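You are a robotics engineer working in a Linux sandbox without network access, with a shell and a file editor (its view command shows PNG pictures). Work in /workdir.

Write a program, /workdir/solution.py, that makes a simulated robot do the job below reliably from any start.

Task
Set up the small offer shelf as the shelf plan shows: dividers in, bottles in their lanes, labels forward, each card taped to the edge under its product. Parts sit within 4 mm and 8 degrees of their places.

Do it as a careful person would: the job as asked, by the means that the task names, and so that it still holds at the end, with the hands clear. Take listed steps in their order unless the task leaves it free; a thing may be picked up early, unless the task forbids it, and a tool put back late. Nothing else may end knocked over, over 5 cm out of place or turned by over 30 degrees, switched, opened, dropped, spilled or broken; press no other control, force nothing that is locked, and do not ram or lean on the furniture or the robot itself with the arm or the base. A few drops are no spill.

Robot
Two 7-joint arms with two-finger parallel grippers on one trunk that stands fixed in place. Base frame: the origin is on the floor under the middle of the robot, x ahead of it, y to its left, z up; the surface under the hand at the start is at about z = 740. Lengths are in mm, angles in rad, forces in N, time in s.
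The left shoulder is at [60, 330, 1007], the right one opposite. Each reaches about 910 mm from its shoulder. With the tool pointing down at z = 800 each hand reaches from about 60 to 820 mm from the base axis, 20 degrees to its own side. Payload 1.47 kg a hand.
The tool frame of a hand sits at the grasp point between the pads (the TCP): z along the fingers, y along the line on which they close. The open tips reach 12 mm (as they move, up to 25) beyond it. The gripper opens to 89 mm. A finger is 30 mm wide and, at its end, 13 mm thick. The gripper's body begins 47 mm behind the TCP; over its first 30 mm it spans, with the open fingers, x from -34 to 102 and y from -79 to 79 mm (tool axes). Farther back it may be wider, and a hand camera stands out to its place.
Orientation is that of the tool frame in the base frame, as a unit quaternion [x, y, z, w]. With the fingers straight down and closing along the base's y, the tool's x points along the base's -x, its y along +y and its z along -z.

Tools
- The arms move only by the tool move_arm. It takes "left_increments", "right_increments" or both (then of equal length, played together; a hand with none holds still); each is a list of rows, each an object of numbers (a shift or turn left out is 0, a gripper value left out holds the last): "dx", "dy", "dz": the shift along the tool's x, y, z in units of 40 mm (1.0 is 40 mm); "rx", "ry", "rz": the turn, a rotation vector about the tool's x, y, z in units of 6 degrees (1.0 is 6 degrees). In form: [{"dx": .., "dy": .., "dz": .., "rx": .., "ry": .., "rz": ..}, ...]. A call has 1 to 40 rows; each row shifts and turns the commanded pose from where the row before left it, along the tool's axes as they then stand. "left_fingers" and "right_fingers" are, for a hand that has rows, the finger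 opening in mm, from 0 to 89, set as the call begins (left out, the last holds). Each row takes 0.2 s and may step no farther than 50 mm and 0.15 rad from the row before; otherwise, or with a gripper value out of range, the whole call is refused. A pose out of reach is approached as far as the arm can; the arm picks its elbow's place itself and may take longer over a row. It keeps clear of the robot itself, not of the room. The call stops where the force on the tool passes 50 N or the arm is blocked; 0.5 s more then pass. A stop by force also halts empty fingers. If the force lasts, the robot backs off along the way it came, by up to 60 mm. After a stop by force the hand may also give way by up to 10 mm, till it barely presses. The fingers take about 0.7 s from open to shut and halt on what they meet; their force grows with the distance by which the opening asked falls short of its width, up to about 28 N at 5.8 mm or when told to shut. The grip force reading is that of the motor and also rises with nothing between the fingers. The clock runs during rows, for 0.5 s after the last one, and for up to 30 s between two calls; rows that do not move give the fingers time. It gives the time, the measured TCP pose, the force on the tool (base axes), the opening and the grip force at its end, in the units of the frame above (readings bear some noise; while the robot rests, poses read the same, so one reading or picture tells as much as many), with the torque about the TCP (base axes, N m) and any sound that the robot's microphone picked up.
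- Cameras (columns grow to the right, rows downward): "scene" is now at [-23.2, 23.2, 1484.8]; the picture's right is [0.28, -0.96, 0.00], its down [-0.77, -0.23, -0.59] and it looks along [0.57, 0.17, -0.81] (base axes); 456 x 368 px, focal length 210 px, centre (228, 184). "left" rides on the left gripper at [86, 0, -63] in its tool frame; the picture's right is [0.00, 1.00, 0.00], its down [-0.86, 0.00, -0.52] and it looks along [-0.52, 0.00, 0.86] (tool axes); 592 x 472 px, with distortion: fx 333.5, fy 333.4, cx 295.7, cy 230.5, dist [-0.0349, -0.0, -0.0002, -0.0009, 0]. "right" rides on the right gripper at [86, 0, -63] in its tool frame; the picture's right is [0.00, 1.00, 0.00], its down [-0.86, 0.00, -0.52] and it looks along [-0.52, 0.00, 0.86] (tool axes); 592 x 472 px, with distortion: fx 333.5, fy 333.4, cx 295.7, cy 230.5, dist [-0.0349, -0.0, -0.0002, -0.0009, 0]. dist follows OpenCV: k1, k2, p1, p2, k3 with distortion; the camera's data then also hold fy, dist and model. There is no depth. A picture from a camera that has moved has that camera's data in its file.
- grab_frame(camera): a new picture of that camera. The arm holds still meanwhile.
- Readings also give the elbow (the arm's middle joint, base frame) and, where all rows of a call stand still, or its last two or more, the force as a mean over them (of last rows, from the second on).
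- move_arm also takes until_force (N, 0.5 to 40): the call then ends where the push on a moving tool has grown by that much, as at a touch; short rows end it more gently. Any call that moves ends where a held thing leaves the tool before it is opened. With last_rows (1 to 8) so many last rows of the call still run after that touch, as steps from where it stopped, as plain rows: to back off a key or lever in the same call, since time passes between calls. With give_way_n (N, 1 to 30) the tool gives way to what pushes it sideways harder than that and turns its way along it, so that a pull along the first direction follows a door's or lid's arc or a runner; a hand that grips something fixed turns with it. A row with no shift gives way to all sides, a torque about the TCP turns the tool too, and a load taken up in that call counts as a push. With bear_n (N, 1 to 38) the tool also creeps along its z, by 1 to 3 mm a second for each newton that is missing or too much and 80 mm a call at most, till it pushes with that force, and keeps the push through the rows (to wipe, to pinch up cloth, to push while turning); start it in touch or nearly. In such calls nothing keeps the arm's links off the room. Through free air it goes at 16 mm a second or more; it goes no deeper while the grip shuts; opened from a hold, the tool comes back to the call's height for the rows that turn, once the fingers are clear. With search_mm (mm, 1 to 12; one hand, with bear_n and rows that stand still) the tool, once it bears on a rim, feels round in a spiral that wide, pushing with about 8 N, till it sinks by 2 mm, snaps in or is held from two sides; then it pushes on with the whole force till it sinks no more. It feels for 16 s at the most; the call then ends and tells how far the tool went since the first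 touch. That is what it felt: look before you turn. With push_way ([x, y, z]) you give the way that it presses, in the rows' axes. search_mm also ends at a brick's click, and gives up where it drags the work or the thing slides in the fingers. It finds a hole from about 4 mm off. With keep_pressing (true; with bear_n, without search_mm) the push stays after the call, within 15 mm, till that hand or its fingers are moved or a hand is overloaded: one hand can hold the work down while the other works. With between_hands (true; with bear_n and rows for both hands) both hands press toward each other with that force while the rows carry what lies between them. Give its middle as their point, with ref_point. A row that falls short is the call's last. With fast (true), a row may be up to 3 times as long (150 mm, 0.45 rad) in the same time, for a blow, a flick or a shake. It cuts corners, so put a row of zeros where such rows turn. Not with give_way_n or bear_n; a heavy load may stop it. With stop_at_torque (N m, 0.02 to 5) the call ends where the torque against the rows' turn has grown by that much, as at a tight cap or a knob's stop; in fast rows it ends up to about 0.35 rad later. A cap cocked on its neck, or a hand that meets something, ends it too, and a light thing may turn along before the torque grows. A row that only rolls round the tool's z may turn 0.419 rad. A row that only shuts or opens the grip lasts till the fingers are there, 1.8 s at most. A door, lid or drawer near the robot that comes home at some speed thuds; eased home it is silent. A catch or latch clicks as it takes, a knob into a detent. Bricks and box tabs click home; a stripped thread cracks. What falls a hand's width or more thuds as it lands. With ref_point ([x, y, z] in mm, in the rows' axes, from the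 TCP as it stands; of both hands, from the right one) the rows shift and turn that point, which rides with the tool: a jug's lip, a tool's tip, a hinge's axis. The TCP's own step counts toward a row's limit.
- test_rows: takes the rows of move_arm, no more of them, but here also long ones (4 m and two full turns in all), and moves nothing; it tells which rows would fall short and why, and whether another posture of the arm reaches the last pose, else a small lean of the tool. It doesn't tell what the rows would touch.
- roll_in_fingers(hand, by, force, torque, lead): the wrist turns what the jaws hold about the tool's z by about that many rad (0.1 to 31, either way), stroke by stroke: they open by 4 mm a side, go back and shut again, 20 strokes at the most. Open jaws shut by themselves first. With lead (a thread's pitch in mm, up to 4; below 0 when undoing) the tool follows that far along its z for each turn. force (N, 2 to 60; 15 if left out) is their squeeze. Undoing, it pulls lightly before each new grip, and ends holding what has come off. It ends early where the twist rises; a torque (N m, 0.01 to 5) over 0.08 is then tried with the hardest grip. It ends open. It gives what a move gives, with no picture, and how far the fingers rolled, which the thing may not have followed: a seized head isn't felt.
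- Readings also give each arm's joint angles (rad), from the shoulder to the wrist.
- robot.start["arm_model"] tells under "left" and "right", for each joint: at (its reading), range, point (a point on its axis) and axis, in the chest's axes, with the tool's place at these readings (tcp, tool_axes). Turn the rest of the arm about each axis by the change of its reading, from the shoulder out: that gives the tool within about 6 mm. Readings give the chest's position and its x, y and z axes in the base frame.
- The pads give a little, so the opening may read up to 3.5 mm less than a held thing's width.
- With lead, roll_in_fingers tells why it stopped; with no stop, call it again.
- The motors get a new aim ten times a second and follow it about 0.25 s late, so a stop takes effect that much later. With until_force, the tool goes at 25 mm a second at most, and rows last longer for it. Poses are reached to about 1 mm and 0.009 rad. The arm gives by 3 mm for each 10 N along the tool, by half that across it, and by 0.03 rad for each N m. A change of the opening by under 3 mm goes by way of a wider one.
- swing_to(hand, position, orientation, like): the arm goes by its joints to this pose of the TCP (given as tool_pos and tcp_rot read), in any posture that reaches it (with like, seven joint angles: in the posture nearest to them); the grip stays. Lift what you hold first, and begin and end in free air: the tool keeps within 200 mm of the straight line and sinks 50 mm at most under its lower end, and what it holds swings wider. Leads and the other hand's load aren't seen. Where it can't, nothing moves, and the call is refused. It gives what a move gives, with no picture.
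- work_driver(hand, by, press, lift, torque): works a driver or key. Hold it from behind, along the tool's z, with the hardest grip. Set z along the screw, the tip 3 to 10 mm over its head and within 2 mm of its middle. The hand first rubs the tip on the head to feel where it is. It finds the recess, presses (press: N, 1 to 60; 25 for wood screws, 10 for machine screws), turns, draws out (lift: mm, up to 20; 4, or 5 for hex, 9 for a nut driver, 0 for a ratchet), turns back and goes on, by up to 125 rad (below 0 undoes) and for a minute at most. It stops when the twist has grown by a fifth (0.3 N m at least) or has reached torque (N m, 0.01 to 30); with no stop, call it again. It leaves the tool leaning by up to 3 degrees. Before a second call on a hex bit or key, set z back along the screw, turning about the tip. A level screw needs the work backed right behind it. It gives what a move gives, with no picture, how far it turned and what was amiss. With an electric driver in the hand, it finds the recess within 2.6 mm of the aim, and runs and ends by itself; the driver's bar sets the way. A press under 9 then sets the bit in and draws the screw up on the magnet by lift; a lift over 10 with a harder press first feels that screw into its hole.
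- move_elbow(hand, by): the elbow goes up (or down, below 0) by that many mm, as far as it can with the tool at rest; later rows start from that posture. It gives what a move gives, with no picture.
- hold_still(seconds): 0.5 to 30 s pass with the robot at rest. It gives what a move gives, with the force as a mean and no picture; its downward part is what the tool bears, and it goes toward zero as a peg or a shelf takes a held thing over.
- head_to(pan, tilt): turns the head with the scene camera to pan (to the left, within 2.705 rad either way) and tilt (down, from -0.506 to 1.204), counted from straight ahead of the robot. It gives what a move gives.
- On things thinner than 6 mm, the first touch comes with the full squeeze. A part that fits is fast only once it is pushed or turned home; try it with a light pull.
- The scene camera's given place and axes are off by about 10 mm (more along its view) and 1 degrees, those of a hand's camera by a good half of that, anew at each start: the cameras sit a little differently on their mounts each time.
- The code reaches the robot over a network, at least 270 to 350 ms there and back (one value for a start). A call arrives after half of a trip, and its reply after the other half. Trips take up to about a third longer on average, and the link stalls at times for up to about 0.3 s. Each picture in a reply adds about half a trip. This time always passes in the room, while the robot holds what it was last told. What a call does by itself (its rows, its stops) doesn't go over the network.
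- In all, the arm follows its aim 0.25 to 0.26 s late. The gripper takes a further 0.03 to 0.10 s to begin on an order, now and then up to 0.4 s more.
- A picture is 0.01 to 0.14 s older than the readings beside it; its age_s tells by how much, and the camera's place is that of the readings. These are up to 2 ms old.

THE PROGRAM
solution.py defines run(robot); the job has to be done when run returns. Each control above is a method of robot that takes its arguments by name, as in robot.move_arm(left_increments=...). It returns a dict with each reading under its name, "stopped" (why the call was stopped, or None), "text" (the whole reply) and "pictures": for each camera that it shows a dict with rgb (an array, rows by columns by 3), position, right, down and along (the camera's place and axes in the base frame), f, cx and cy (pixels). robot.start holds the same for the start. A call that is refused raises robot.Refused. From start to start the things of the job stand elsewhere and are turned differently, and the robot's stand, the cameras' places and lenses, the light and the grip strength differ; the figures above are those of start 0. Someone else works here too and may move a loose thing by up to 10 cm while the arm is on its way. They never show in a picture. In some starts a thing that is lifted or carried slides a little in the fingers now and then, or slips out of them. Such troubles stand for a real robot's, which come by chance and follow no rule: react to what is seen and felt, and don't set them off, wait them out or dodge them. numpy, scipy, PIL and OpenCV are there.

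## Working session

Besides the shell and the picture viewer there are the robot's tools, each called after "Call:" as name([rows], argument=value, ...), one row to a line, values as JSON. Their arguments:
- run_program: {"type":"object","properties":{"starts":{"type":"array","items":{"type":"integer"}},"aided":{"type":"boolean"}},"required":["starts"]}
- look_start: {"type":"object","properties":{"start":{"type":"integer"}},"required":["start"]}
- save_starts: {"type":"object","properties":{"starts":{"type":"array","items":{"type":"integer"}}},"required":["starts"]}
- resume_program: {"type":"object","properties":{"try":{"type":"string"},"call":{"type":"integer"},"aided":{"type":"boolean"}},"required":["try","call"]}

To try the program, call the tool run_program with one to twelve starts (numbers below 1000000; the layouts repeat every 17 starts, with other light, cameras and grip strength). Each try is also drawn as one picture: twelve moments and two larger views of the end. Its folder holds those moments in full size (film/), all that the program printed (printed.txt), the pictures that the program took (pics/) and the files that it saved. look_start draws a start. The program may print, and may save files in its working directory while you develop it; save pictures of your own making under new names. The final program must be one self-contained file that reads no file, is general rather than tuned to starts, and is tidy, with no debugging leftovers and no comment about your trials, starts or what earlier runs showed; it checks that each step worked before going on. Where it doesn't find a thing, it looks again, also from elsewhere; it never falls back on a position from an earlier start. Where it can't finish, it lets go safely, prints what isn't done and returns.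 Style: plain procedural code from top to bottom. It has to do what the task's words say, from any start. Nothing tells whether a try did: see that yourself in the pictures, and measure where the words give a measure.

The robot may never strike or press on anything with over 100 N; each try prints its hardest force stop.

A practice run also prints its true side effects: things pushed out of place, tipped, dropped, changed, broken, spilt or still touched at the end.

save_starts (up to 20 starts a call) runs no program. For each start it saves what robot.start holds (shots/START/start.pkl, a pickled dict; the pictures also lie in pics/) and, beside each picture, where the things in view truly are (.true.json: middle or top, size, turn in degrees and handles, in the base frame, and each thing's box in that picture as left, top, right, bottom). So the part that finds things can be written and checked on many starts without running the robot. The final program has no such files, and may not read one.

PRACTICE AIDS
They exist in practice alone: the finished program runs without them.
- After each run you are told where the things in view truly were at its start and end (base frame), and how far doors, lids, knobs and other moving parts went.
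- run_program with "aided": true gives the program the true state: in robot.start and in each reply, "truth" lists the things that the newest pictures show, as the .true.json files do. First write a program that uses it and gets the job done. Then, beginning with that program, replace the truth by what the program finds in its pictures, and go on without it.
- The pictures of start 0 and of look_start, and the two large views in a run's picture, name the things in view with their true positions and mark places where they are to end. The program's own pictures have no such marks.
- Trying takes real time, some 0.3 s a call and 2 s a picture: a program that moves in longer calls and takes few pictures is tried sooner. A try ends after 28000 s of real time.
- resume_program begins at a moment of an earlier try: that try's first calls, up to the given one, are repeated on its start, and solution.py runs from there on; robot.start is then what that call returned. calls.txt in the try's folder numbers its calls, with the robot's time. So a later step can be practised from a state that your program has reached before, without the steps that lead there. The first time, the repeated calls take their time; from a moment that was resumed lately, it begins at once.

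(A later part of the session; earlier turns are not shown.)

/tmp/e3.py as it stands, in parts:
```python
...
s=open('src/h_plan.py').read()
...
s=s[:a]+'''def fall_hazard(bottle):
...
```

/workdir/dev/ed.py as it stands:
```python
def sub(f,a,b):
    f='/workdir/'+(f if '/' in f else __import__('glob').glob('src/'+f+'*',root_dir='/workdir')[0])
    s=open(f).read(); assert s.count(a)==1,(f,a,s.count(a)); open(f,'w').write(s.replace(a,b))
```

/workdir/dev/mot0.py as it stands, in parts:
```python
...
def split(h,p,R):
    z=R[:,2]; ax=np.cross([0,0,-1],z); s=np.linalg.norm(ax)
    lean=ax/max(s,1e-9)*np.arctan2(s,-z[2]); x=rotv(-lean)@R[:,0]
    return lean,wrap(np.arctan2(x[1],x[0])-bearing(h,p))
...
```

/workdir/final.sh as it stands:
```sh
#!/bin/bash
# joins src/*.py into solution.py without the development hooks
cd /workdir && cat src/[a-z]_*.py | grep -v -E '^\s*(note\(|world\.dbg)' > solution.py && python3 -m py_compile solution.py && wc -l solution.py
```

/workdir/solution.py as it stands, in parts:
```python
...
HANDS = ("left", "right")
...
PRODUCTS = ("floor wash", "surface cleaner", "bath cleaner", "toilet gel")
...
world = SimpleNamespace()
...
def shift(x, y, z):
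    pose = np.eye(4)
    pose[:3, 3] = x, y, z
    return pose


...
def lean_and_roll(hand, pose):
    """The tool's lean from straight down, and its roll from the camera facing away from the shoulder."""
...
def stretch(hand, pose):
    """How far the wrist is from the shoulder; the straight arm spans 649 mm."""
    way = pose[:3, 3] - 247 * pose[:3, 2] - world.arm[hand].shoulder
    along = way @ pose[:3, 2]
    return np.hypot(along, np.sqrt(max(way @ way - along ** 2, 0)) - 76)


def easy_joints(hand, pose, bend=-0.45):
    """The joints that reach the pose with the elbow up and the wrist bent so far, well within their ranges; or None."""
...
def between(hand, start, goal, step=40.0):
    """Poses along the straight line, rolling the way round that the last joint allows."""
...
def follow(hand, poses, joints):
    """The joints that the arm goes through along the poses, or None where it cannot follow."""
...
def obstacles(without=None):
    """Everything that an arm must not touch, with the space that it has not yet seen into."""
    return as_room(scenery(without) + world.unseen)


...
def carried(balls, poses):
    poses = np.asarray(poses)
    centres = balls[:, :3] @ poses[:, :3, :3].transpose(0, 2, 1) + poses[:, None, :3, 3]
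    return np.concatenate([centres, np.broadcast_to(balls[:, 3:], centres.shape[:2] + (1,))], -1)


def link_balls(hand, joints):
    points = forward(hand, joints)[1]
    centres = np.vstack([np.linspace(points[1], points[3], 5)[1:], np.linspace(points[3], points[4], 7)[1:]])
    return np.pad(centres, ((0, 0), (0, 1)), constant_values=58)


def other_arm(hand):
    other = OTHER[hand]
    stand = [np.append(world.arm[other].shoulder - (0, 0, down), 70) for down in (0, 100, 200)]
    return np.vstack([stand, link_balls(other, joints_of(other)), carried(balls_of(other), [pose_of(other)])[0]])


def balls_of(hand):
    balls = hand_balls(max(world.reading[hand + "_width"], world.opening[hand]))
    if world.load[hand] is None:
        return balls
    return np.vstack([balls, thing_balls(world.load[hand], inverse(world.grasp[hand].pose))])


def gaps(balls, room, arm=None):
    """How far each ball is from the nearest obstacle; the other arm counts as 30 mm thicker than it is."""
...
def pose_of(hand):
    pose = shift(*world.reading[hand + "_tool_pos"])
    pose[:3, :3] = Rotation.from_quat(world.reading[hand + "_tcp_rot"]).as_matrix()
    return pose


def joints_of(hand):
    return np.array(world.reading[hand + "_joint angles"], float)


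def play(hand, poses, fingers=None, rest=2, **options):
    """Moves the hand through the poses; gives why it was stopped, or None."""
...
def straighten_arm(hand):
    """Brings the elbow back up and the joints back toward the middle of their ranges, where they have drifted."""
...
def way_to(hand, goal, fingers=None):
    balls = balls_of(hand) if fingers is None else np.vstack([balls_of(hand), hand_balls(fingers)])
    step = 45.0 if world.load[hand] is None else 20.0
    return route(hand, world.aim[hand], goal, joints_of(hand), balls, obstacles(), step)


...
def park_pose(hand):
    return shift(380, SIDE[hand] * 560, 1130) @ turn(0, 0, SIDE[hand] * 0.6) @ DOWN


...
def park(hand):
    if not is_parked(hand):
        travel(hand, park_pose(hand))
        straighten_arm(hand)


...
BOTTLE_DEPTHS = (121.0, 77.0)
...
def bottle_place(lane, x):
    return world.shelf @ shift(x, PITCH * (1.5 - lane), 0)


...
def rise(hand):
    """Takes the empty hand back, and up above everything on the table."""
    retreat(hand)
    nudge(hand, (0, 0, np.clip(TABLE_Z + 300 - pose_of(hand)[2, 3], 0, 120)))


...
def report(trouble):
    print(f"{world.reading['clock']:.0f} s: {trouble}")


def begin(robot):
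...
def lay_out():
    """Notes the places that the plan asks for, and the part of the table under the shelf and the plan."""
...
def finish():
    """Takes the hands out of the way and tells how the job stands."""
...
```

```bash
cd /workdir; cp solution.py dev/solution_17of17.py; cp -r src dev/src_033; for f in retreat viewpoints look_from; do sed -n "/^def $f(/,/^\$/p" solution.py; done
cat > dev/x_stuck.py <<'EOF'
import sys; sys.path.insert(0,'/workdir/dev')
from lib import *
# rebuild the right arm's last pose in start 87 from the picture's camera data
c=json.load(open('runs/033_start87/pics/710_right.json'))
al,dn,rt=map(np.array,(c['along'],c['down'],c['right']))
z=.857*al-.515*dn; x=-.515*al-.857*dn
T=np.eye(4); T[:3,:3]=Rotation.from_matrix(np.column_stack([x,rt,z])).as_matrix(); T[:3,3]=np.array(c['position'])-86*x+63*z
print(T.round(2)); print('lean/roll',lean_and_roll('right',T),'stretch',stretch('right',T),'easy',easy_joints('right',T), easy_joints('right',T,.3))
print(world.arm['right'].limits)
def pose(n):
    c=json.load(open('runs/033_start87/pics/%s.json'%n)); al,dn,rt=map(np.array,(c['along'],c['down'],c['right']))
    z=.857*al-.515*dn; x=-.515*al-.857*dn
    T=np.eye(4); T[:3,:3]=Rotation.from_matrix(np.column_stack([x,rt,z])).as_matrix(); T[:3,3]=np.array(c['position'])-86*x+63*z; return T
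for n in ('691_right','706_right','708_right','710_right'):
    print(n, pose(n)[:3,3], easy_joints('right',pose(n)))
q=easy_joints('right',pose('706_right'))
for a,b in (('706_right','708_right'),('708_right','710_right')):
    tr=follow('right',between('right',pose(a),pose(b),45),q); print(tr and tr[-1]); q=tr[-1] if tr else q
EOF
export OMP_NUM_THREADS=1 OPENBLAS_NUM_THREADS=1; python3 dev/x_stuck.py
```

```text
def retreat(hand):
    """Draws the hand back from whatever it has met."""
    if world.load[hand] is None:
        glide(hand, backed_off(hand, world.aim[hand]), 12.0)
        return
    if world.load[hand].kind == "card":
        nudge(hand, -8 * world.shelf[:3, 0], 2.0)
    nudge(hand, (0, 0, 25), 8.0)

def viewpoints(hand, eyes, target, roll=None):
    """Free poses of the hand from which its camera looks at the target, at most one for each eye."""
    room, arm, balls = obstacles(), other_arm(hand), balls_of(hand)
    wanted = 0.5 * lean_and_roll(hand, world.aim[hand])[1] if roll is None else roll
    for eye in eyes:
        along = unit(target - eye)
        right = unit(np.cross(along, (0.01, 1, 0.1)))
        camera = shift(*eye)
        camera[:3, :3] = np.column_stack([right, np.cross(along, right), along])
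        options = []
        for spin in np.radians(np.arange(0, 360, 15)):
            pose = camera @ turn(0, 0, spin) @ inverse(LENS)
            lean, rolled = lean_and_roll(hand, pose)
            if stretch(hand, pose) < 632 and np.hypot(*(pose[:2, 3] - world.arm[hand].shoulder[:2])) > 220:
                options.append((abs(rolled - wanted) + max(np.linalg.norm(lean) - 0.9, 0) * 3, pose))
        for _, pose in sorted(options, key=lambda option: option[0]):
            joints = easy_joints(hand, pose, 0.3)
            if joints is None:
                continue
            if gaps(np.vstack([carried(balls, [pose])[0], link_balls(hand, joints)]), room, arm).min() > 30:
                yield pose
                break

def look_from(hand, eyes, target, roll=None):
    """A view of the target from the first of the eyes that the hand's camera gets to; None if there is none."""
    for pose in itertools.islice(viewpoints(hand, eyes, target, roll), 4):
        poses = way_to(hand, pose)
        if poses is not None:
            must(play(hand, poses, rest=3))
            view = photograph(hand)
            straighten_arm(hand)
            return view
    return None

[[  -0.5    0.7    0.5  400.5]
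 [   0.8    0.2    0.5 -317.4]
 [   0.3    0.7   -0.7  996.5]
 [   0.     0.     0.     1. ]]
lean/roll (array([ 0.6, -0.5,  0. ]), np.float64(2.345423514977881)) stretch 225.2676128749809 easy [-0.3 -0.7 -0.1  2.8  0.9  0.9 -2.8] [-0.3 -0.7 -0.1  2.8  0.9  0.9 -2.8]
[[-3.1 -2.  -3.1 -0.1 -3.1 -1.7 -3.1]
 [ 3.1  2.1  3.1  3.2  3.1  3.1  3.1]]
691_right [ 520.  -103.8  932.6] [ 0.5  0.2 -0.   1.9 -0.   1.  -1.1]
706_right [364.1 -43.6 937. ] [ 1.1 -0.1  0.2  2.7 -1.7  1.2  2.6]
708_right [ 521.5  -49.4 1127.4] [ 0.7 -0.1 -0.   1.9 -0.4  1.   0.9]
710_right [ 400.5 -317.4  996.5] [-0.3 -0.7 -0.1  2.8  0.9  0.9 -2.8]
[ 1.1 -0.1 -0.4  1.9 -0.5  1.   0.9]
[ 0.9 -1.6 -1.1  2.8 -0.9  1.  -1.5]
```

```bash
cd /workdir; cat > dev/x_end87.py <<'EOF'


# ---- development only
def run(robot):
    np.set_printoptions(precision=2, suppress=True, linewidth=170)
    begin(robot)
    world.shelf = shift(520.4, -158, 844.4)
    world.plan = shift(800, -158, 800)
    lanes = [k for k in range(4)]
    for t, (lane, x) in zip([t for t in world.things if t.kind == "bottle"], itertools.product(lanes, BOTTLE_DEPTHS)):
        t.pose = bottle_place(lane, x)
    h = "right"
    def tell(tag):
        print(tag, pose_of(h)[:3, 3], joints_of(h), world.reading["right_elbow"], "way", way_to(h, park_pose(h)) is not None,
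              "still", follow(h, [pose_of(h)], joints_of(h)) is not None,
              "gap hand", gaps(carried(balls_of(h), [pose_of(h)]), obstacles(), other_arm(h)).min().round(),
              "links", gaps(link_balls(h, joints_of(h)), obstacles(), other_arm(h)).min().round())
    print(world.arm[h].limits)
    tell("after the look")
    straighten_arm(h)
    tell("after straighten")
    rise(h)
    tell("after rise")
    print(world.reading["text"][:200])
EOF
cat src/[a-z]_*.py dev/x_end87.py | grep -v -E '^\s*(note\(|world\.dbg)' > solution.py; sed -n '/^def backed_off/,/^$/p' solution.py; grep -n -E '#|"""' dev/solution_17of17.py | grep -i -E 'trial|start [0-9]|earlier|debug|todo|run [0-9]|showed' 
```

```text
def backed_off(hand, pose):
    """The pose drawn back along the fingers, as far as the arm reaches."""
    poses = [pose @ shift(0, 0, -back) for back in (60, 50, 42, 35)]
    return next((each for each in poses if stretch(hand, each) < 642), poses[-1])
```

Call:
resume_program(try="033_start87", call=655)

```text
start 87: the program ran to its end; ended at 1913 s after 3 calls; force stops 0; side effects: none; picture: runs/034_start87/film.png
truly, at the start (base frame, mm): shelf divider middle [465.0, -544.0, 775.0], turned 8.0 degrees; shelf divider middle [515.0, -537.0, 775.0], turned 8.0 degrees; shelf divider middle [564.0, -529.0, 775.0], turned 8.0 degrees; shelf divider middle [614.0, -522.0, 775.0], turned 8.0 degrees; shelf divider middle [663.0, -515.0, 775.0], turned 8.0 degrees; small floor wash bottle middle [837.0, 144.0, 816.0], turned -13.0 degrees; small floor wash bottle middle [675.0, 231.0, 816.0], turned -88.0 degrees; small surface cleaner bottle middle [583.0, 155.0, 816.0], turned 153.0 degrees; small surface cleaner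 bottle middle [750.0, 122.0, 816.0], turned -58.0 degrees; small bath cleaner bottle middle [576.0, 221.0, 816.0], turned -170.0 degrees; small bath cleaner bottle middle [464.0, 23.0, 816.0], turned 129.0 degrees; small toilet gel bottle middle [427.0, 190.0, 816.0], turned -91.0 degrees; small toilet gel bottle middle [398.0, 113.0, 816.0], turned 144.0 degrees; floor wash card middle [386.0, -233.0, 778.0], turned -87.0 degrees; surface cleaner card middle [373.0, -9.0, 778.0], turned -87.0 degrees; bath cleaner card middle [393.0, -344.0, 778.0], turned -87.0 degrees
truly, at the end (base frame, mm): shelf divider middle [468.0, -541.0, 775.0], turned 8.0 degrees; shelf divider middle [600.0, -266.0, 860.0], turned 90.0 degrees; shelf divider middle [598.0, -158.0, 860.0], turned 90.0 degrees; shelf divider middle [599.0, 58.0, 860.0], turned 90.0 degrees; shelf divider middle [598.0, -50.0, 860.0], turned 90.0 degrees; small floor wash bottle middle [598.0, 5.0, 921.0], turned -91.0 degrees; small floor wash bottle middle [641.0, 3.0, 921.0], turned -89.0 degrees; small surface cleaner bottle middle [643.0, -104.0, 921.0], turned -90.0 degrees; small surface cleaner bottle middle [601.0, -103.0, 921.0], turned -90.0 degrees; small bath cleaner bottle middle [595.0, -214.0, 921.0], turned -91.0 degrees; small bath cleaner bottle middle [640.0, -215.0, 921.0], turned -89.0 degrees; small toilet gel bottle middle [598.0, -322.0, 921.0], turned -89.0 degrees; small toilet gel bottle middle [642.0, -320.0, 921.0], turned -89.0 degrees; floor wash card middle [519.0, 4.0, 822.0], turned -90.0 degrees; surface cleaner card middle [520.0, -104.0, 821.0], turned -90.0 degrees; bath cleaner card middle [520.0, -212.0, 819.0], turned -90.0 degrees
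[[-3.05 -2.02 -3.05 -0.05 -3.05 -1.66 -3.05]
 [ 3.05  2.06  3.05  3.16  3.05  3.11  3.05]]
after the look [ 399.1 -317.7  995.5] [ 0.73 -1.35 -1.05  2.82 -0.61  0.78 -1.7 ] [-117.7, -552.3, 1095.6] way True still True gap hand 156.0 links 231.0
after straighten [ 399.1 -317.2  995.7] [-0.25 -0.75 -0.1   2.79  0.87  0.94 -2.79] [-95.1, -295.3, 1257.1] way True still True gap hand 156.0 links 178.0
after rise [ 370.4 -350.8 1039.7] [-0.33 -0.85 -0.2   2.71  0.7   1.15 -2.72] [-119.9, -276.5, 1237.9] way True still True gap hand 192.0 links 163.0
clock: 1913.3
left_tool_pos: [375.3, 560.4, 1126.3]
left_tcp_rot: [0.953, 0.302, -0.007, 0.003]
left_contact_force: [0.3, -0.4, -0.3]
left_mean force: [-0.09, 0.28, 0.12]
left_torque: [0.03, 0.01, 0.0
```

```bash
cd /workdir; python3 - <<'EOF'
s=open('dev/x_end87.py').read()
s=s.replace("""    straighten_arm(h)
    tell("after straighten")
""","""    world.reading = robot.move_elbow(hand=h, by=300)
    world.aim[h] = pose_of(h)
    tell("after the elbow move")
""").replace("""    print(world.reading["text"][:200])
""","")
open('dev/x_end87.py','w').write(s)
EOF
cat src/[a-z]_*.py dev/x_end87.py | grep -v -E '^\s*(note\(|world\.dbg)' > solution.py
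```

```text
(no output)
```

Call:
resume_program(try="033_start87", call=655)

```text
start 87: the program ran to its end; ended at 1913 s after 3 calls; force stops 0; side effects: none; picture: runs/035_start87/film.png
truly, at the start (base frame, mm): shelf divider middle [465.0, -544.0, 775.0], turned 8.0 degrees; shelf divider middle [515.0, -537.0, 775.0], turned 8.0 degrees; shelf divider middle [564.0, -529.0, 775.0], turned 8.0 degrees; shelf divider middle [614.0, -522.0, 775.0], turned 8.0 degrees; shelf divider middle [663.0, -515.0, 775.0], turned 8.0 degrees; small floor wash bottle middle [837.0, 144.0, 816.0], turned -13.0 degrees; small floor wash bottle middle [675.0, 231.0, 816.0], turned -88.0 degrees; small surface cleaner bottle middle [583.0, 155.0, 816.0], turned 153.0 degrees; small surface cleaner bottle middle [750.0, 122.0, 816.0], turned -58.0 degrees; small bath cleaner bottle middle [576.0, 221.0, 816.0], turned -170.0 degrees; small bath cleaner bottle middle [464.0, 23.0, 816.0], turned 129.0 degrees; small toilet gel bottle middle [427.0, 190.0, 816.0], turned -91.0 degrees; small toilet gel bottle middle [398.0, 113.0, 816.0], turned 144.0 degrees; floor wash card middle [386.0, -233.0, 778.0], turned -87.0 degrees; surface cleaner card middle [373.0, -9.0, 778.0], turned -87.0 degrees; bath cleaner card middle [393.0, -344.0, 778.0], turned -87.0 degrees
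truly, at the end (base frame, mm): shelf divider middle [468.0, -541.0, 775.0], turned 8.0 degrees; shelf divider middle [600.0, -266.0, 860.0], turned 90.0 degrees; shelf divider middle [598.0, -158.0, 860.0], turned 90.0 degrees; shelf divider middle [599.0, 58.0, 860.0], turned 90.0 degrees; shelf divider middle [598.0, -50.0, 860.0], turned 90.0 degrees; small floor wash bottle middle [598.0, 5.0, 921.0], turned -91.0 degrees; small floor wash bottle middle [641.0, 3.0, 921.0], turned -89.0 degrees; small surface cleaner bottle middle [643.0, -104.0, 921.0], turned -90.0 degrees; small surface cleaner bottle middle [601.0, -103.0, 921.0], turned -90.0 degrees; small bath cleaner bottle middle [595.0, -214.0, 921.0], turned -91.0 degrees; small bath cleaner bottle middle [640.0, -215.0, 921.0], turned -89.0 degrees; small toilet gel bottle middle [598.0, -322.0, 921.0], turned -89.0 degrees; small toilet gel bottle middle [642.0, -320.0, 921.0], turned -89.0 degrees; floor wash card middle [519.0, 4.0, 822.0], turned -90.0 degrees; surface cleaner card middle [520.0, -104.0, 821.0], turned -90.0 degrees; bath cleaner card middle [520.0, -212.0, 819.0], turned -90.0 degrees
[[-3.05 -2.02 -3.05 -0.05 -3.05 -1.66 -3.05]
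 [ 3.05  2.06  3.05  3.16  3.05  3.11  3.05]]
after the look [ 399.  -317.8  995.6] [ 0.73 -1.35 -1.05  2.82 -0.61  0.78 -1.7 ] [-117.7, -548.6, 1096.5] way True still True gap hand 156.0 links 231.0
after the elbow move [ 399.4 -317.6  996. ] [-0.11 -0.77 -0.22  2.8   0.78  0.87 -2.72] [-107.0, -322.7, 1256.2] way True still True gap hand 156.0 links 206.0
after rise [ 371.2 -348.9 1040.3] [-0.21 -0.88 -0.29  2.72  0.63  1.08 -2.65] [-131.9, -302.1, 1233.3] way True still True gap hand 191.0 links 191.0
```

```bash
cd /workdir; cp dev/solution_17of17.py solution.py
```

```text
(no output)
```

```bash
cd /workdir; sed -n '/^def holds/,/^def press_card/p' solution.py
```

```text
def holds(hand):
    width = world.grasp[hand].width
    return max(width - 4.5, 0.45 * width) <= world.reading[hand + "_width"] <= 1.05 * width + 1.5


def check_hold(hand):
    if not holds(hand):
        raise RuntimeError(f"the {name_of(world.load[hand])} is not between the fingers")


def is_pinch(thing, grasp):
    return thing.kind == "divider" and grasp.width > 50


def load_pose(hand):
    return pose_of(hand) @ inverse(world.grasp[hand].pose)


def backed_off(hand, pose):
    """The pose drawn back along the fingers, as far as the arm reaches."""
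    poses = [pose @ shift(0, 0, -back) for back in (60, 50, 42, 35)]
    return next((each for each in poses if stretch(hand, each) < 642), poses[-1])


def grip(hand, thing, grasp, goal, place):
    """Goes in along the fingers and shuts them on the thing at the place; the pads centre it and set it square."""
    world.snags.append(goal)
    near = goal @ shift(0, 0, -min(12 if thing.kind == "card" else 42, distance(world.aim[hand], goal)))
    must(glide(hand, near))
    settle(hand, near, 1.5)
    if is_pinch(thing, grasp):
        if glide(hand, goal @ shift(0, 0, 5), 2.0, until_force=3):
            must(glide(hand, world.aim[hand] @ shift(0, 0, -3.5)))
    else:
        stopped = glide(hand, goal, 5.0, until_force=5)
        short = apply(inverse(pose_of(hand)), goal[:3, 3])[2]
        must(stopped if short > {"card": 1, "bottle": 4, "divider": 9}[thing.kind] else None)
        settle(hand, goal @ shift(0, 0, min(-short - 1.2, 0) if stopped else 0), 0.7 if thing.kind == "card" else 1.0)
    set_fingers(hand, 0)
    off = inverse(place @ grasp.pose) @ pose_of(hand)
    gripped = grasp.pose @ shift(off[0, 3], 0, off[2, 3]) @ turn(0, rotation_vector(off)[1], 0)
    world.load[hand], world.grasp[hand] = thing, SimpleNamespace(**{**vars(grasp), "pose": gripped})
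    thing.views, thing.pressed = [], False
    check_hold(hand)
    world.snags.pop()


def take(hand, thing, grasp):
    """Grips the thing and lifts it clear of what it stands on or in; a card gripped askew is first drawn upright."""
    travel(hand, backed_off(hand, reach_for(hand, thing, thing.pose, grasp)), grasp.width + grasp.play)
    confirm(thing, [photograph(hand)])
    grip(hand, thing, grasp, reach_for(hand, thing, thing.pose, grasp), thing.pose)
    if grasp.skew:
        must(glide(hand, shift(0, 0, 5) @ thing.pose @ shift(-12, 0, 0) @ grasp.pose, 1.5))
    elif way_out(thing, thing.pose).any():
        must(nudge(hand, way_out(thing, thing.pose) + (0, 0, 2), 3.0))
    must(nudge(hand, (0, 0, LIFT[thing.kind]), 8.0))
    check_hold(hand)


def drag(thing):
    """Slides a fallen thing that cannot be gripped into the open, where it is looked for anew. False if it cannot."""
    for hand, pose, way in itertools.islice(drags(thing), 6):
        park(OTHER[hand])
        if way_to(hand, backed_off(hand, pose), 0) is not None:
            break
    else:
        return False
    travel(hand, backed_off(hand, pose), 0)
    world.snags.append(pose)
    must(glide(hand, pose @ shift(0, 0, -20)))
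    if glide(hand, pose @ shift(0, 0, 12), 2.0, until_force=3):
        nudge(hand, way, 3.0, bear_n=5, push_way=(-pose[2, :3]).tolist())
        world.aim[hand] = pose_of(hand)
    lose(thing, middle_of(thing) + way)
    rise(hand)
    return True


def inspect_load(hand, views):
    """Finds from the views how the thing sits in the fingers now; gives how far it has slid, in mm."""
    thing, guess = world.load[hand], load_pose(hand)
    pinched = is_pinch(thing, world.grasp[hand])
    pads = pose_of(hand) @ shift(0, 0, 20 if pinched else 13)
    slack = np.array([20, 0.7, 20, 0.3, 0.3, 0.3] if thing.kind == "bottle" else [20, 0.7, 20, 0.01, 0.5, 0.01])
    if thing.kind != "bottle" and len(views) < 2 and not pinched:
        return 0.0
    spins = (0, 0.2, -0.2) if thing.kind == "bottle" else (0,)
    fit = best_fit(thing, views, [guess @ turn(0, 0, spin) for spin in spins], slack, pads, lead=0.04)
    if fit.share < 0.7:
        slips = (grid((0,), 0.15 * np.arange(-11, 12)) if pinched
                 else grid((0, 8, 16, 25), (0, 0.15, -0.15, 0.35, -0.35, 0.6, -0.6)))
        slid = [shift(0, 0, -down) @ pads @ turn(0, swung, 0) @ inverse(pads) @ guess for down, swung in slips]
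        fit = best_fit(thing, views, [guess] + slid, slack, pads, lead=0.08)
    if thing.kind == "bottle" or len(views) < 2:
        firm = refine(thing, views, guess, np.minimum(slack, (2, 0.7, 2, 0.012, 0.012, 0.04)), pads, (3, 3, 2, 2))
        fit = firm if firm.share > fit.share - 0.05 else fit
    if fit.share < 0.45 or fit.expected.sum() < 50:
        return 0.0
    world.grasp[hand].pose = inverse(fit.pose) @ pose_of(hand)
    return distance(guess, fit.pose) + 50 * angle_between(guess, fit.pose)


def hand_over(hand, goal):
    """Passes a divider that was picked up askew to the other hand, which grips it by the top edge."""
    thing, other = world.load[hand], OTHER[hand]
    inspect_load(hand, [photograph(hand)])
    for _ in range(3):
        park(other)
        ways = ((way_to(hand, place @ world.grasp[hand].pose), grasp)
                for place, grasp in itertools.islice(meetings(hand, goal), 12))
        poses, grasp = next((way for way in ways if way[0] is not None), (None, None))
        if poses is None:
            break
        must(play(hand, poses, rest=3))
        check_hold(hand)
        travel(other, backed_off(other, load_pose(hand) @ grasp.pose), grasp.width + grasp.play)
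        if inspect_load(hand, [photograph(hand), photograph(other)]) < 15:
            grip(other, thing, grasp, load_pose(hand) @ grasp.pose, load_pose(hand))
            release(hand)
            return other
    raise RuntimeError("the hands find no way to meet")


# ---------------------------------------------------------------- leaving things

def release(hand):
    set_fingers(hand, world.grasp[hand].width + 12)
    world.load[hand] = None
    must(glide(hand, backed_off(hand, world.aim[hand]), 12.0))


def stand_bottle(hand, place, watch):
    """Lowers the bottle until it stands, and again with a correction if it is not then in its place."""
    for tolerance in (2.2, 2.6, 6.0):
        above = shift(0, 0, min(load_pose(hand)[2, 3] - place[2, 3], 24)) @ place @ world.grasp[hand].pose
        must(glide(hand, above))
        settle(hand, above, 0.9)
        if not nudge(hand, (0, 0, place[2, 3] + 6 - load_pose(hand)[2, 3]), 4.0, until_force=2.5):
            nudge(hand, (0, 0, -12), 1.0, until_force=2.5)
        check_hold(hand)
        inspect_load(hand, watch())
        miss = load_pose(hand)[:3, 3] - place[:3, 3]
        if np.linalg.norm(miss * (1, 1, 0.5)) < tolerance and angle_between(load_pose(hand), place) < 0.025 * tolerance:
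            return
        must(nudge(hand, (0, 0, 10)))
    raise RuntimeError("the bottle does not come to stand in its place")


def insert_divider(hand, place, watch):
    """Lowers the divider into its slot, feeling for it a little to each side if it meets the deck."""
    glide(hand, shift(0, 0, 18) @ place @ world.grasp[hand].pose, 5.0, until_force=5)
    for across, along in ((0, 0), (0, 1.5), (0, -1.5), (1.2, 0), (-1.2, 0), (0, 3), (0, -3)):
        check_hold(hand)
        inspect_load(hand, watch())
        seated = place @ world.grasp[hand].pose
        above = shift(*place[:3, :3] @ (across, along, 15)) @ seated
        must(glide(hand, above, 8.0))
        settle(hand, above, 0.6)
        nudge(hand, (0, 0, -19), 1.5, until_force=5)
        check_hold(hand)
        if pose_of(hand)[2, 3] - seated[2, 3] < 4:
            return
        must(nudge(hand, (0, 0, 5)))
    raise RuntimeError("the divider does not go into its slot")


def stick_card(hand, place, watch):
    """Brings the card's tape against the shelf's edge and presses it flat there."""
    for height in (14, 4, 4):
        above = place @ shift(-6, 0, height) @ world.grasp[hand].pose
        must(glide(hand, above, 8.0))
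        settle(hand, above, 1.0)
        check_hold(hand)
        if inspect_load(hand, watch()) < 3 and height < 5:
            break
    before = place @ shift(-5, 0, 0) @ world.grasp[hand].pose
    tips = apply(before, grid((-15, 15), (0,), (25.1,)))[:, 2].min()
    before = shift(0, 0, max(world.shelf[2, 3] + 1.2 - tips, 0)) @ before
    settle(hand, before, 0.6)
    inward = place[:3, 0]
    if not nudge(hand, 11 * inward, 1.0, until_force=5):
        raise RuntimeError("the card does not meet the shelf's edge")
    if (pose_of(hand)[:3, 3] - before[:3, 3]) @ inward < 2:
        world.grasp[hand].pose = shift(0, 0, 1.5) @ world.grasp[hand].pose
        raise RuntimeError("the card is held off the shelf's edge")
    must(nudge(hand, 2.5 * inward, 1.0, rest=3))
    for _ in range(3):
        twist = world.reading[hand + "_torque"][2]
        if abs(twist) < 0.12:
            break
        must(glide(hand, world.aim[hand] @ turn(0, 0, -np.clip(0.04 * twist, -0.02, 0.02)), rest=3))
    must(nudge(hand, -1.5 * inward, 1.0))


def set_down(hand, place):
    """Carries the held thing to the place and lets it go there, while the other hand's camera watches."""
    thing = world.load[hand]
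    poses = carry_way(hand, thing, world.grasp[hand], world.aim[hand], joints_of(hand), place)
    if poses is None:
        travel(hand, entry(thing, place, obstacles()) @ world.grasp[hand].pose)
    else:
        must(play(hand, poses, rest=3))
    check_hold(hand)
    beside = look_at_face(OTHER[hand], thing, shift(0, 0, 25) @ place, 290.0)

    def watch():
        return [photograph(camera) for camera in (hand, OTHER[hand])[:1 + (beside is not None)]]

    slid = inspect_load(hand, [photograph(hand)] + [beside] * (beside is not None))
    if thing.kind == "bottle" and beside is not None and label_way(thing, load_pose(hand), beside) < 0:
        world.grasp[hand].pose = turn(0, 0, np.pi) @ world.grasp[hand].pose
        raise RuntimeError(f"the {name_of(thing)} shows its back")
    if slid > 8:
        if effort(hand, thing, place, world.grasp[hand], obstacles(), False) == np.inf:
            raise RuntimeError(f"the {name_of(thing)} has slid too far in the fingers")
        must(glide(hand, entry(thing, place, obstacles()) @ world.grasp[hand].pose, 8.0))
    {"bottle": stand_bottle, "divider": insert_divider, "card": stick_card}[thing.kind](hand, place, watch)
    level = set_level(thing, load_pose(hand))
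    thing.pose = load_pose(hand) if level is None else level
    release(hand)
    if thing.kind == "card":
        set_fingers(hand, 0)
        if holds(hand):
            world.load[hand] = thing
            raise RuntimeError(f"the {name_of(thing)} has stuck to a finger")
    confirm(thing, watch(), PLACED[thing.kind])


def retreat(hand):
    """Draws the hand back from whatever it has met."""
    if world.load[hand] is None:
        glide(hand, backed_off(hand, world.aim[hand]), 12.0)
        return
    if world.load[hand].kind == "card":
        nudge(hand, -8 * world.shelf[:3, 0], 2.0)
    nudge(hand, (0, 0, 25), 8.0)


def rise(hand):
    """Takes the empty hand back, and up above everything on the table."""
    retreat(hand)
    nudge(hand, (0, 0, np.clip(TABLE_Z + 300 - pose_of(hand)[2, 3], 0, 120)))


def lay_down(hand):
    """Takes the held thing, turned as it was found, over the roomiest spot in reach and lowers it until it touches."""
    thing = world.load[hand]
    spots = apply(world.shelf, grid(range(-125, 300, 50), range(-486, 400, 54), (0,)))
    spots[:, 2] = ground_under(spots)
    roomy = gaps(np.pad(spots + (0, 0, 80), ((0, 0), (0, 1))), obstacles())
    spots = spots[np.argsort(np.linalg.norm(spots - pose_of(hand)[:3, 3], axis=1) / 20 - roomy)]
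    found = shift(*-middle_of(thing)) @ thing.pose
    found = shift(0, 0, 30 - thing_balls(thing, found)[:, 2].min()) @ found @ world.grasp[hand].pose
    goals = (upright(*spot, yaw) @ found for spot in spots if over_table(spot, 0) for yaw in (0, 1.6, -1.6, 3.1))
    ways = (way_to(hand, goal) for goal in goals if easy_joints(hand, goal) is not None)
    play(hand, next(filter(None, itertools.islice(ways, 8)), []))
    nudge(hand, (0, 0, TABLE_Z + 10 - pose_of(hand)[2, 3]), 4.0, until_force=3)


def deliver(hand, wanted):
    """Sets the held thing down in the wanted place or, where that fails, at a stopover."""
    thing, tries = world.load[hand], 0
    places = [wanted, wanted @ turn(0, 0, np.pi)] * 2 if thing.kind == "divider" else [wanted] * 2
    for place in places + stopovers(thing, load_pose(hand)[:3, 3]):
        if tries < 5 and effort(hand, thing, place, world.grasp[hand], obstacles(), False) < np.inf:
            try:
                return set_down(hand, place)
            except RuntimeError as trouble:
                if world.load[hand] is None or not holds(hand):
                    raise
                report(trouble)
                retreat(hand)
                park(OTHER[hand])
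                tries += 1
    raise RuntimeError(f"no place is found for the {name_of(thing)}")


def press_card(thing, hands):
```

```bash
cd /workdir; cat > dev/around.py <<'EOF'
import sys, glob, cv2, numpy as np, os
def timed(d):
    calls=[l.split() for l in open(d+'/calls.txt')]
    ts=[float(c[1]) for c in calls if c[3]=='grab_frame']
    ps=[p for p in sorted(glob.glob(d+'/pics/*.png')) if not os.path.basename(p).startswith('000_')]
    assert len(ts)==len(ps),(len(ts),len(ps))
    return list(zip(ts,ps))
def sheet(specs,name,cols=4,size=(444,354)):
    ims=[]
    for d,t,before,after in specs:
        L=timed(d); i=next((k for k,(u,_) in enumerate(L) if u>t),len(L))
        for u,p in L[max(i-before,0):i+after]:
            im=cv2.resize(cv2.imread(p),size,interpolation=cv2.INTER_AREA)
            im=(255*(im/255.)**.75).astype(np.uint8)
            cv2.putText(im,'%s %.0fs (event %d) %s'%(d[-2:],u,t,p.split('_')[-1][0]),(5,18),0,.55,(0,255,255),2); ims.append(im)
    while len(ims)%cols: ims.append(ims[0]*0)
    cv2.imwrite(name,np.vstack([np.hstack(ims[i:i+cols]) for i in range(0,len(ims),cols)]))
if __name__=='__main__':
    sheet([('runs/033_start86',1778,4,4),('runs/033_start87',1418,4,4)],'dev/m1.png')
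EOF
python3 dev/around.py
```

```text
(no output)
```

View /workdir/dev/m1.png

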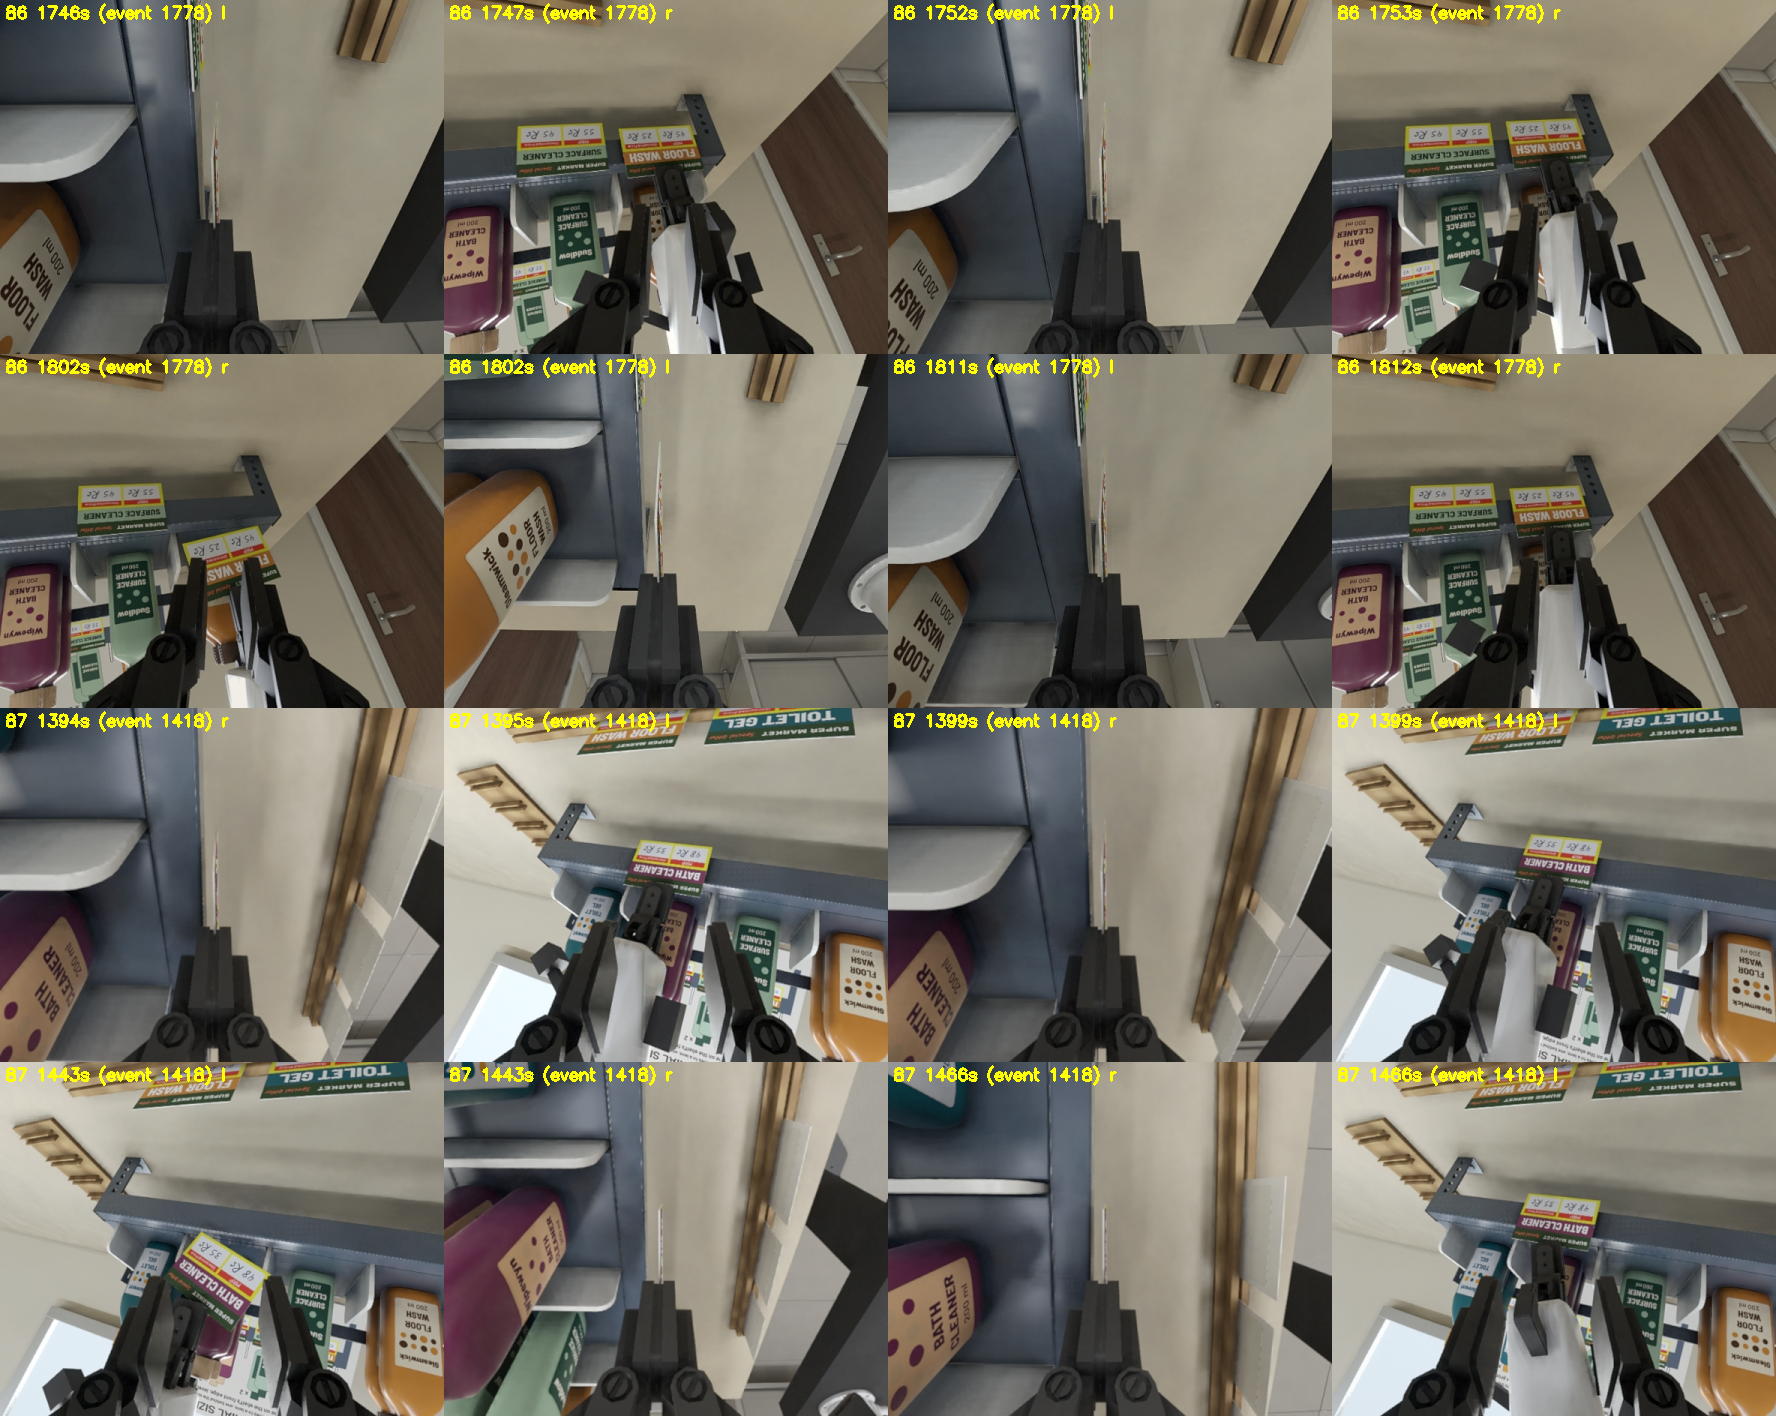

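```bash
cd /workdir; python3 - <<'EOF'
import sys; sys.path.insert(0,'dev')
from ed import sub
sub('j_job','''    for hand in HANDS:
        poses = way_to(hand, park_pose(hand))
        if poses is not None:
            play(hand, poses)
''','''    for hand in HANDS * 2:
        try:
            park(hand)
        except (RuntimeError, world.robot.Refused) as trouble:
            report(trouble)
            rise(hand)
''')
EOF
cat > dev/x_end87b.py <<'EOF'


# ---- development only: the first two searches for a way are made to fail
def run(robot):
    global way_to, swing
    begin(robot)
    world.shelf, world.plan, world.lanes = shift(520.4, -158, 844.4), shift(800, -158, 800), list(PRODUCTS)
    lay_out()
    free = list(world.things)
    for place in world.places:
        t = next(t for t in free if (t.kind, t.product) == (place.kind, place.product)); t.pose, t.pressed = place.pose, True
        free = [u for u in free if u is not t]
    real, left = way_to, [2]
    def way_to(*a):
        left[0] -= 1
        return None if left[0] >= 0 else real(*a)
    swing = lambda *a: False
    finish()
    print(pose_of("left")[:3, 3], pose_of("right")[:3, 3])
EOF
cat src/[a-z]_*.py dev/x_end87b.py | grep -v -E '^\s*(note\(|world\.dbg)' > solution.py
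```

```text
(no output)
```

Call:
resume_program(try="033_start87", call=655)

```text
start 87: the program ran to its end; ended at 1920 s after 4 calls; force stops 0; side effects: none; picture: runs/036_start87/film.png
truly, at the start (base frame, mm): shelf divider middle [465.0, -544.0, 775.0], turned 8.0 degrees; shelf divider middle [515.0, -537.0, 775.0], turned 8.0 degrees; shelf divider middle [564.0, -529.0, 775.0], turned 8.0 degrees; shelf divider middle [614.0, -522.0, 775.0], turned 8.0 degrees; shelf divider middle [663.0, -515.0, 775.0], turned 8.0 degrees; small floor wash bottle middle [837.0, 144.0, 816.0], turned -13.0 degrees; small floor wash bottle middle [675.0, 231.0, 816.0], turned -88.0 degrees; small surface cleaner bottle middle [583.0, 155.0, 816.0], turned 153.0 degrees; small surface cleaner bottle middle [750.0, 122.0, 816.0], turned -58.0 degrees; small bath cleaner bottle middle [576.0, 221.0, 816.0], turned -170.0 degrees; small bath cleaner bottle middle [464.0, 23.0, 816.0], turned 129.0 degrees; small toilet gel bottle middle [427.0, 190.0, 816.0], turned -91.0 degrees; small toilet gel bottle middle [398.0, 113.0, 816.0], turned 144.0 degrees; floor wash card middle [386.0, -233.0, 778.0], turned -87.0 degrees; surface cleaner card middle [373.0, -9.0, 778.0], turned -87.0 degrees; bath cleaner card middle [393.0, -344.0, 778.0], turned -87.0 degrees
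truly, at the end (base frame, mm): shelf divider middle [468.0, -541.0, 775.0], turned 8.0 degrees; shelf divider middle [600.0, -266.0, 860.0], turned 90.0 degrees; shelf divider middle [598.0, -158.0, 860.0], turned 90.0 degrees; shelf divider middle [599.0, 58.0, 860.0], turned 90.0 degrees; shelf divider middle [598.0, -50.0, 860.0], turned 90.0 degrees; small floor wash bottle middle [598.0, 5.0, 921.0], turned -91.0 degrees; small floor wash bottle middle [641.0, 3.0, 921.0], turned -89.0 degrees; small surface cleaner bottle middle [643.0, -104.0, 921.0], turned -90.0 degrees; small surface cleaner bottle middle [601.0, -103.0, 921.0], turned -90.0 degrees; small bath cleaner bottle middle [595.0, -214.0, 921.0], turned -91.0 degrees; small bath cleaner bottle middle [640.0, -215.0, 921.0], turned -89.0 degrees; small toilet gel bottle middle [598.0, -322.0, 921.0], turned -89.0 degrees; small toilet gel bottle middle [642.0, -320.0, 921.0], turned -89.0 degrees; floor wash card middle [519.0, 4.0, 822.0], turned -90.0 degrees; surface cleaner card middle [520.0, -104.0, 821.0], turned -90.0 degrees; bath cleaner card middle [520.0, -212.0, 819.0], turned -90.0 degrees
1909 s: the right hand finds no free way
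The shelf is set up.
[ 375.3  560.6 1126.3] [ 380.7 -558.9 1129.9]
```

```bash
cd /workdir; ./final.sh; diff dev/solution_17of17.py solution.py
```

```text
2241 solution.py
2192,2195c2192,2197
<     for hand in HANDS:
<         poses = way_to(hand, park_pose(hand))
<         if poses is not None:
<             play(hand, poses)
---
>     for hand in HANDS * 2:
>         try:
>             park(hand)
>         except (RuntimeError, world.robot.Refused) as trouble:
>             report(trouble)
>             rise(hand)
```

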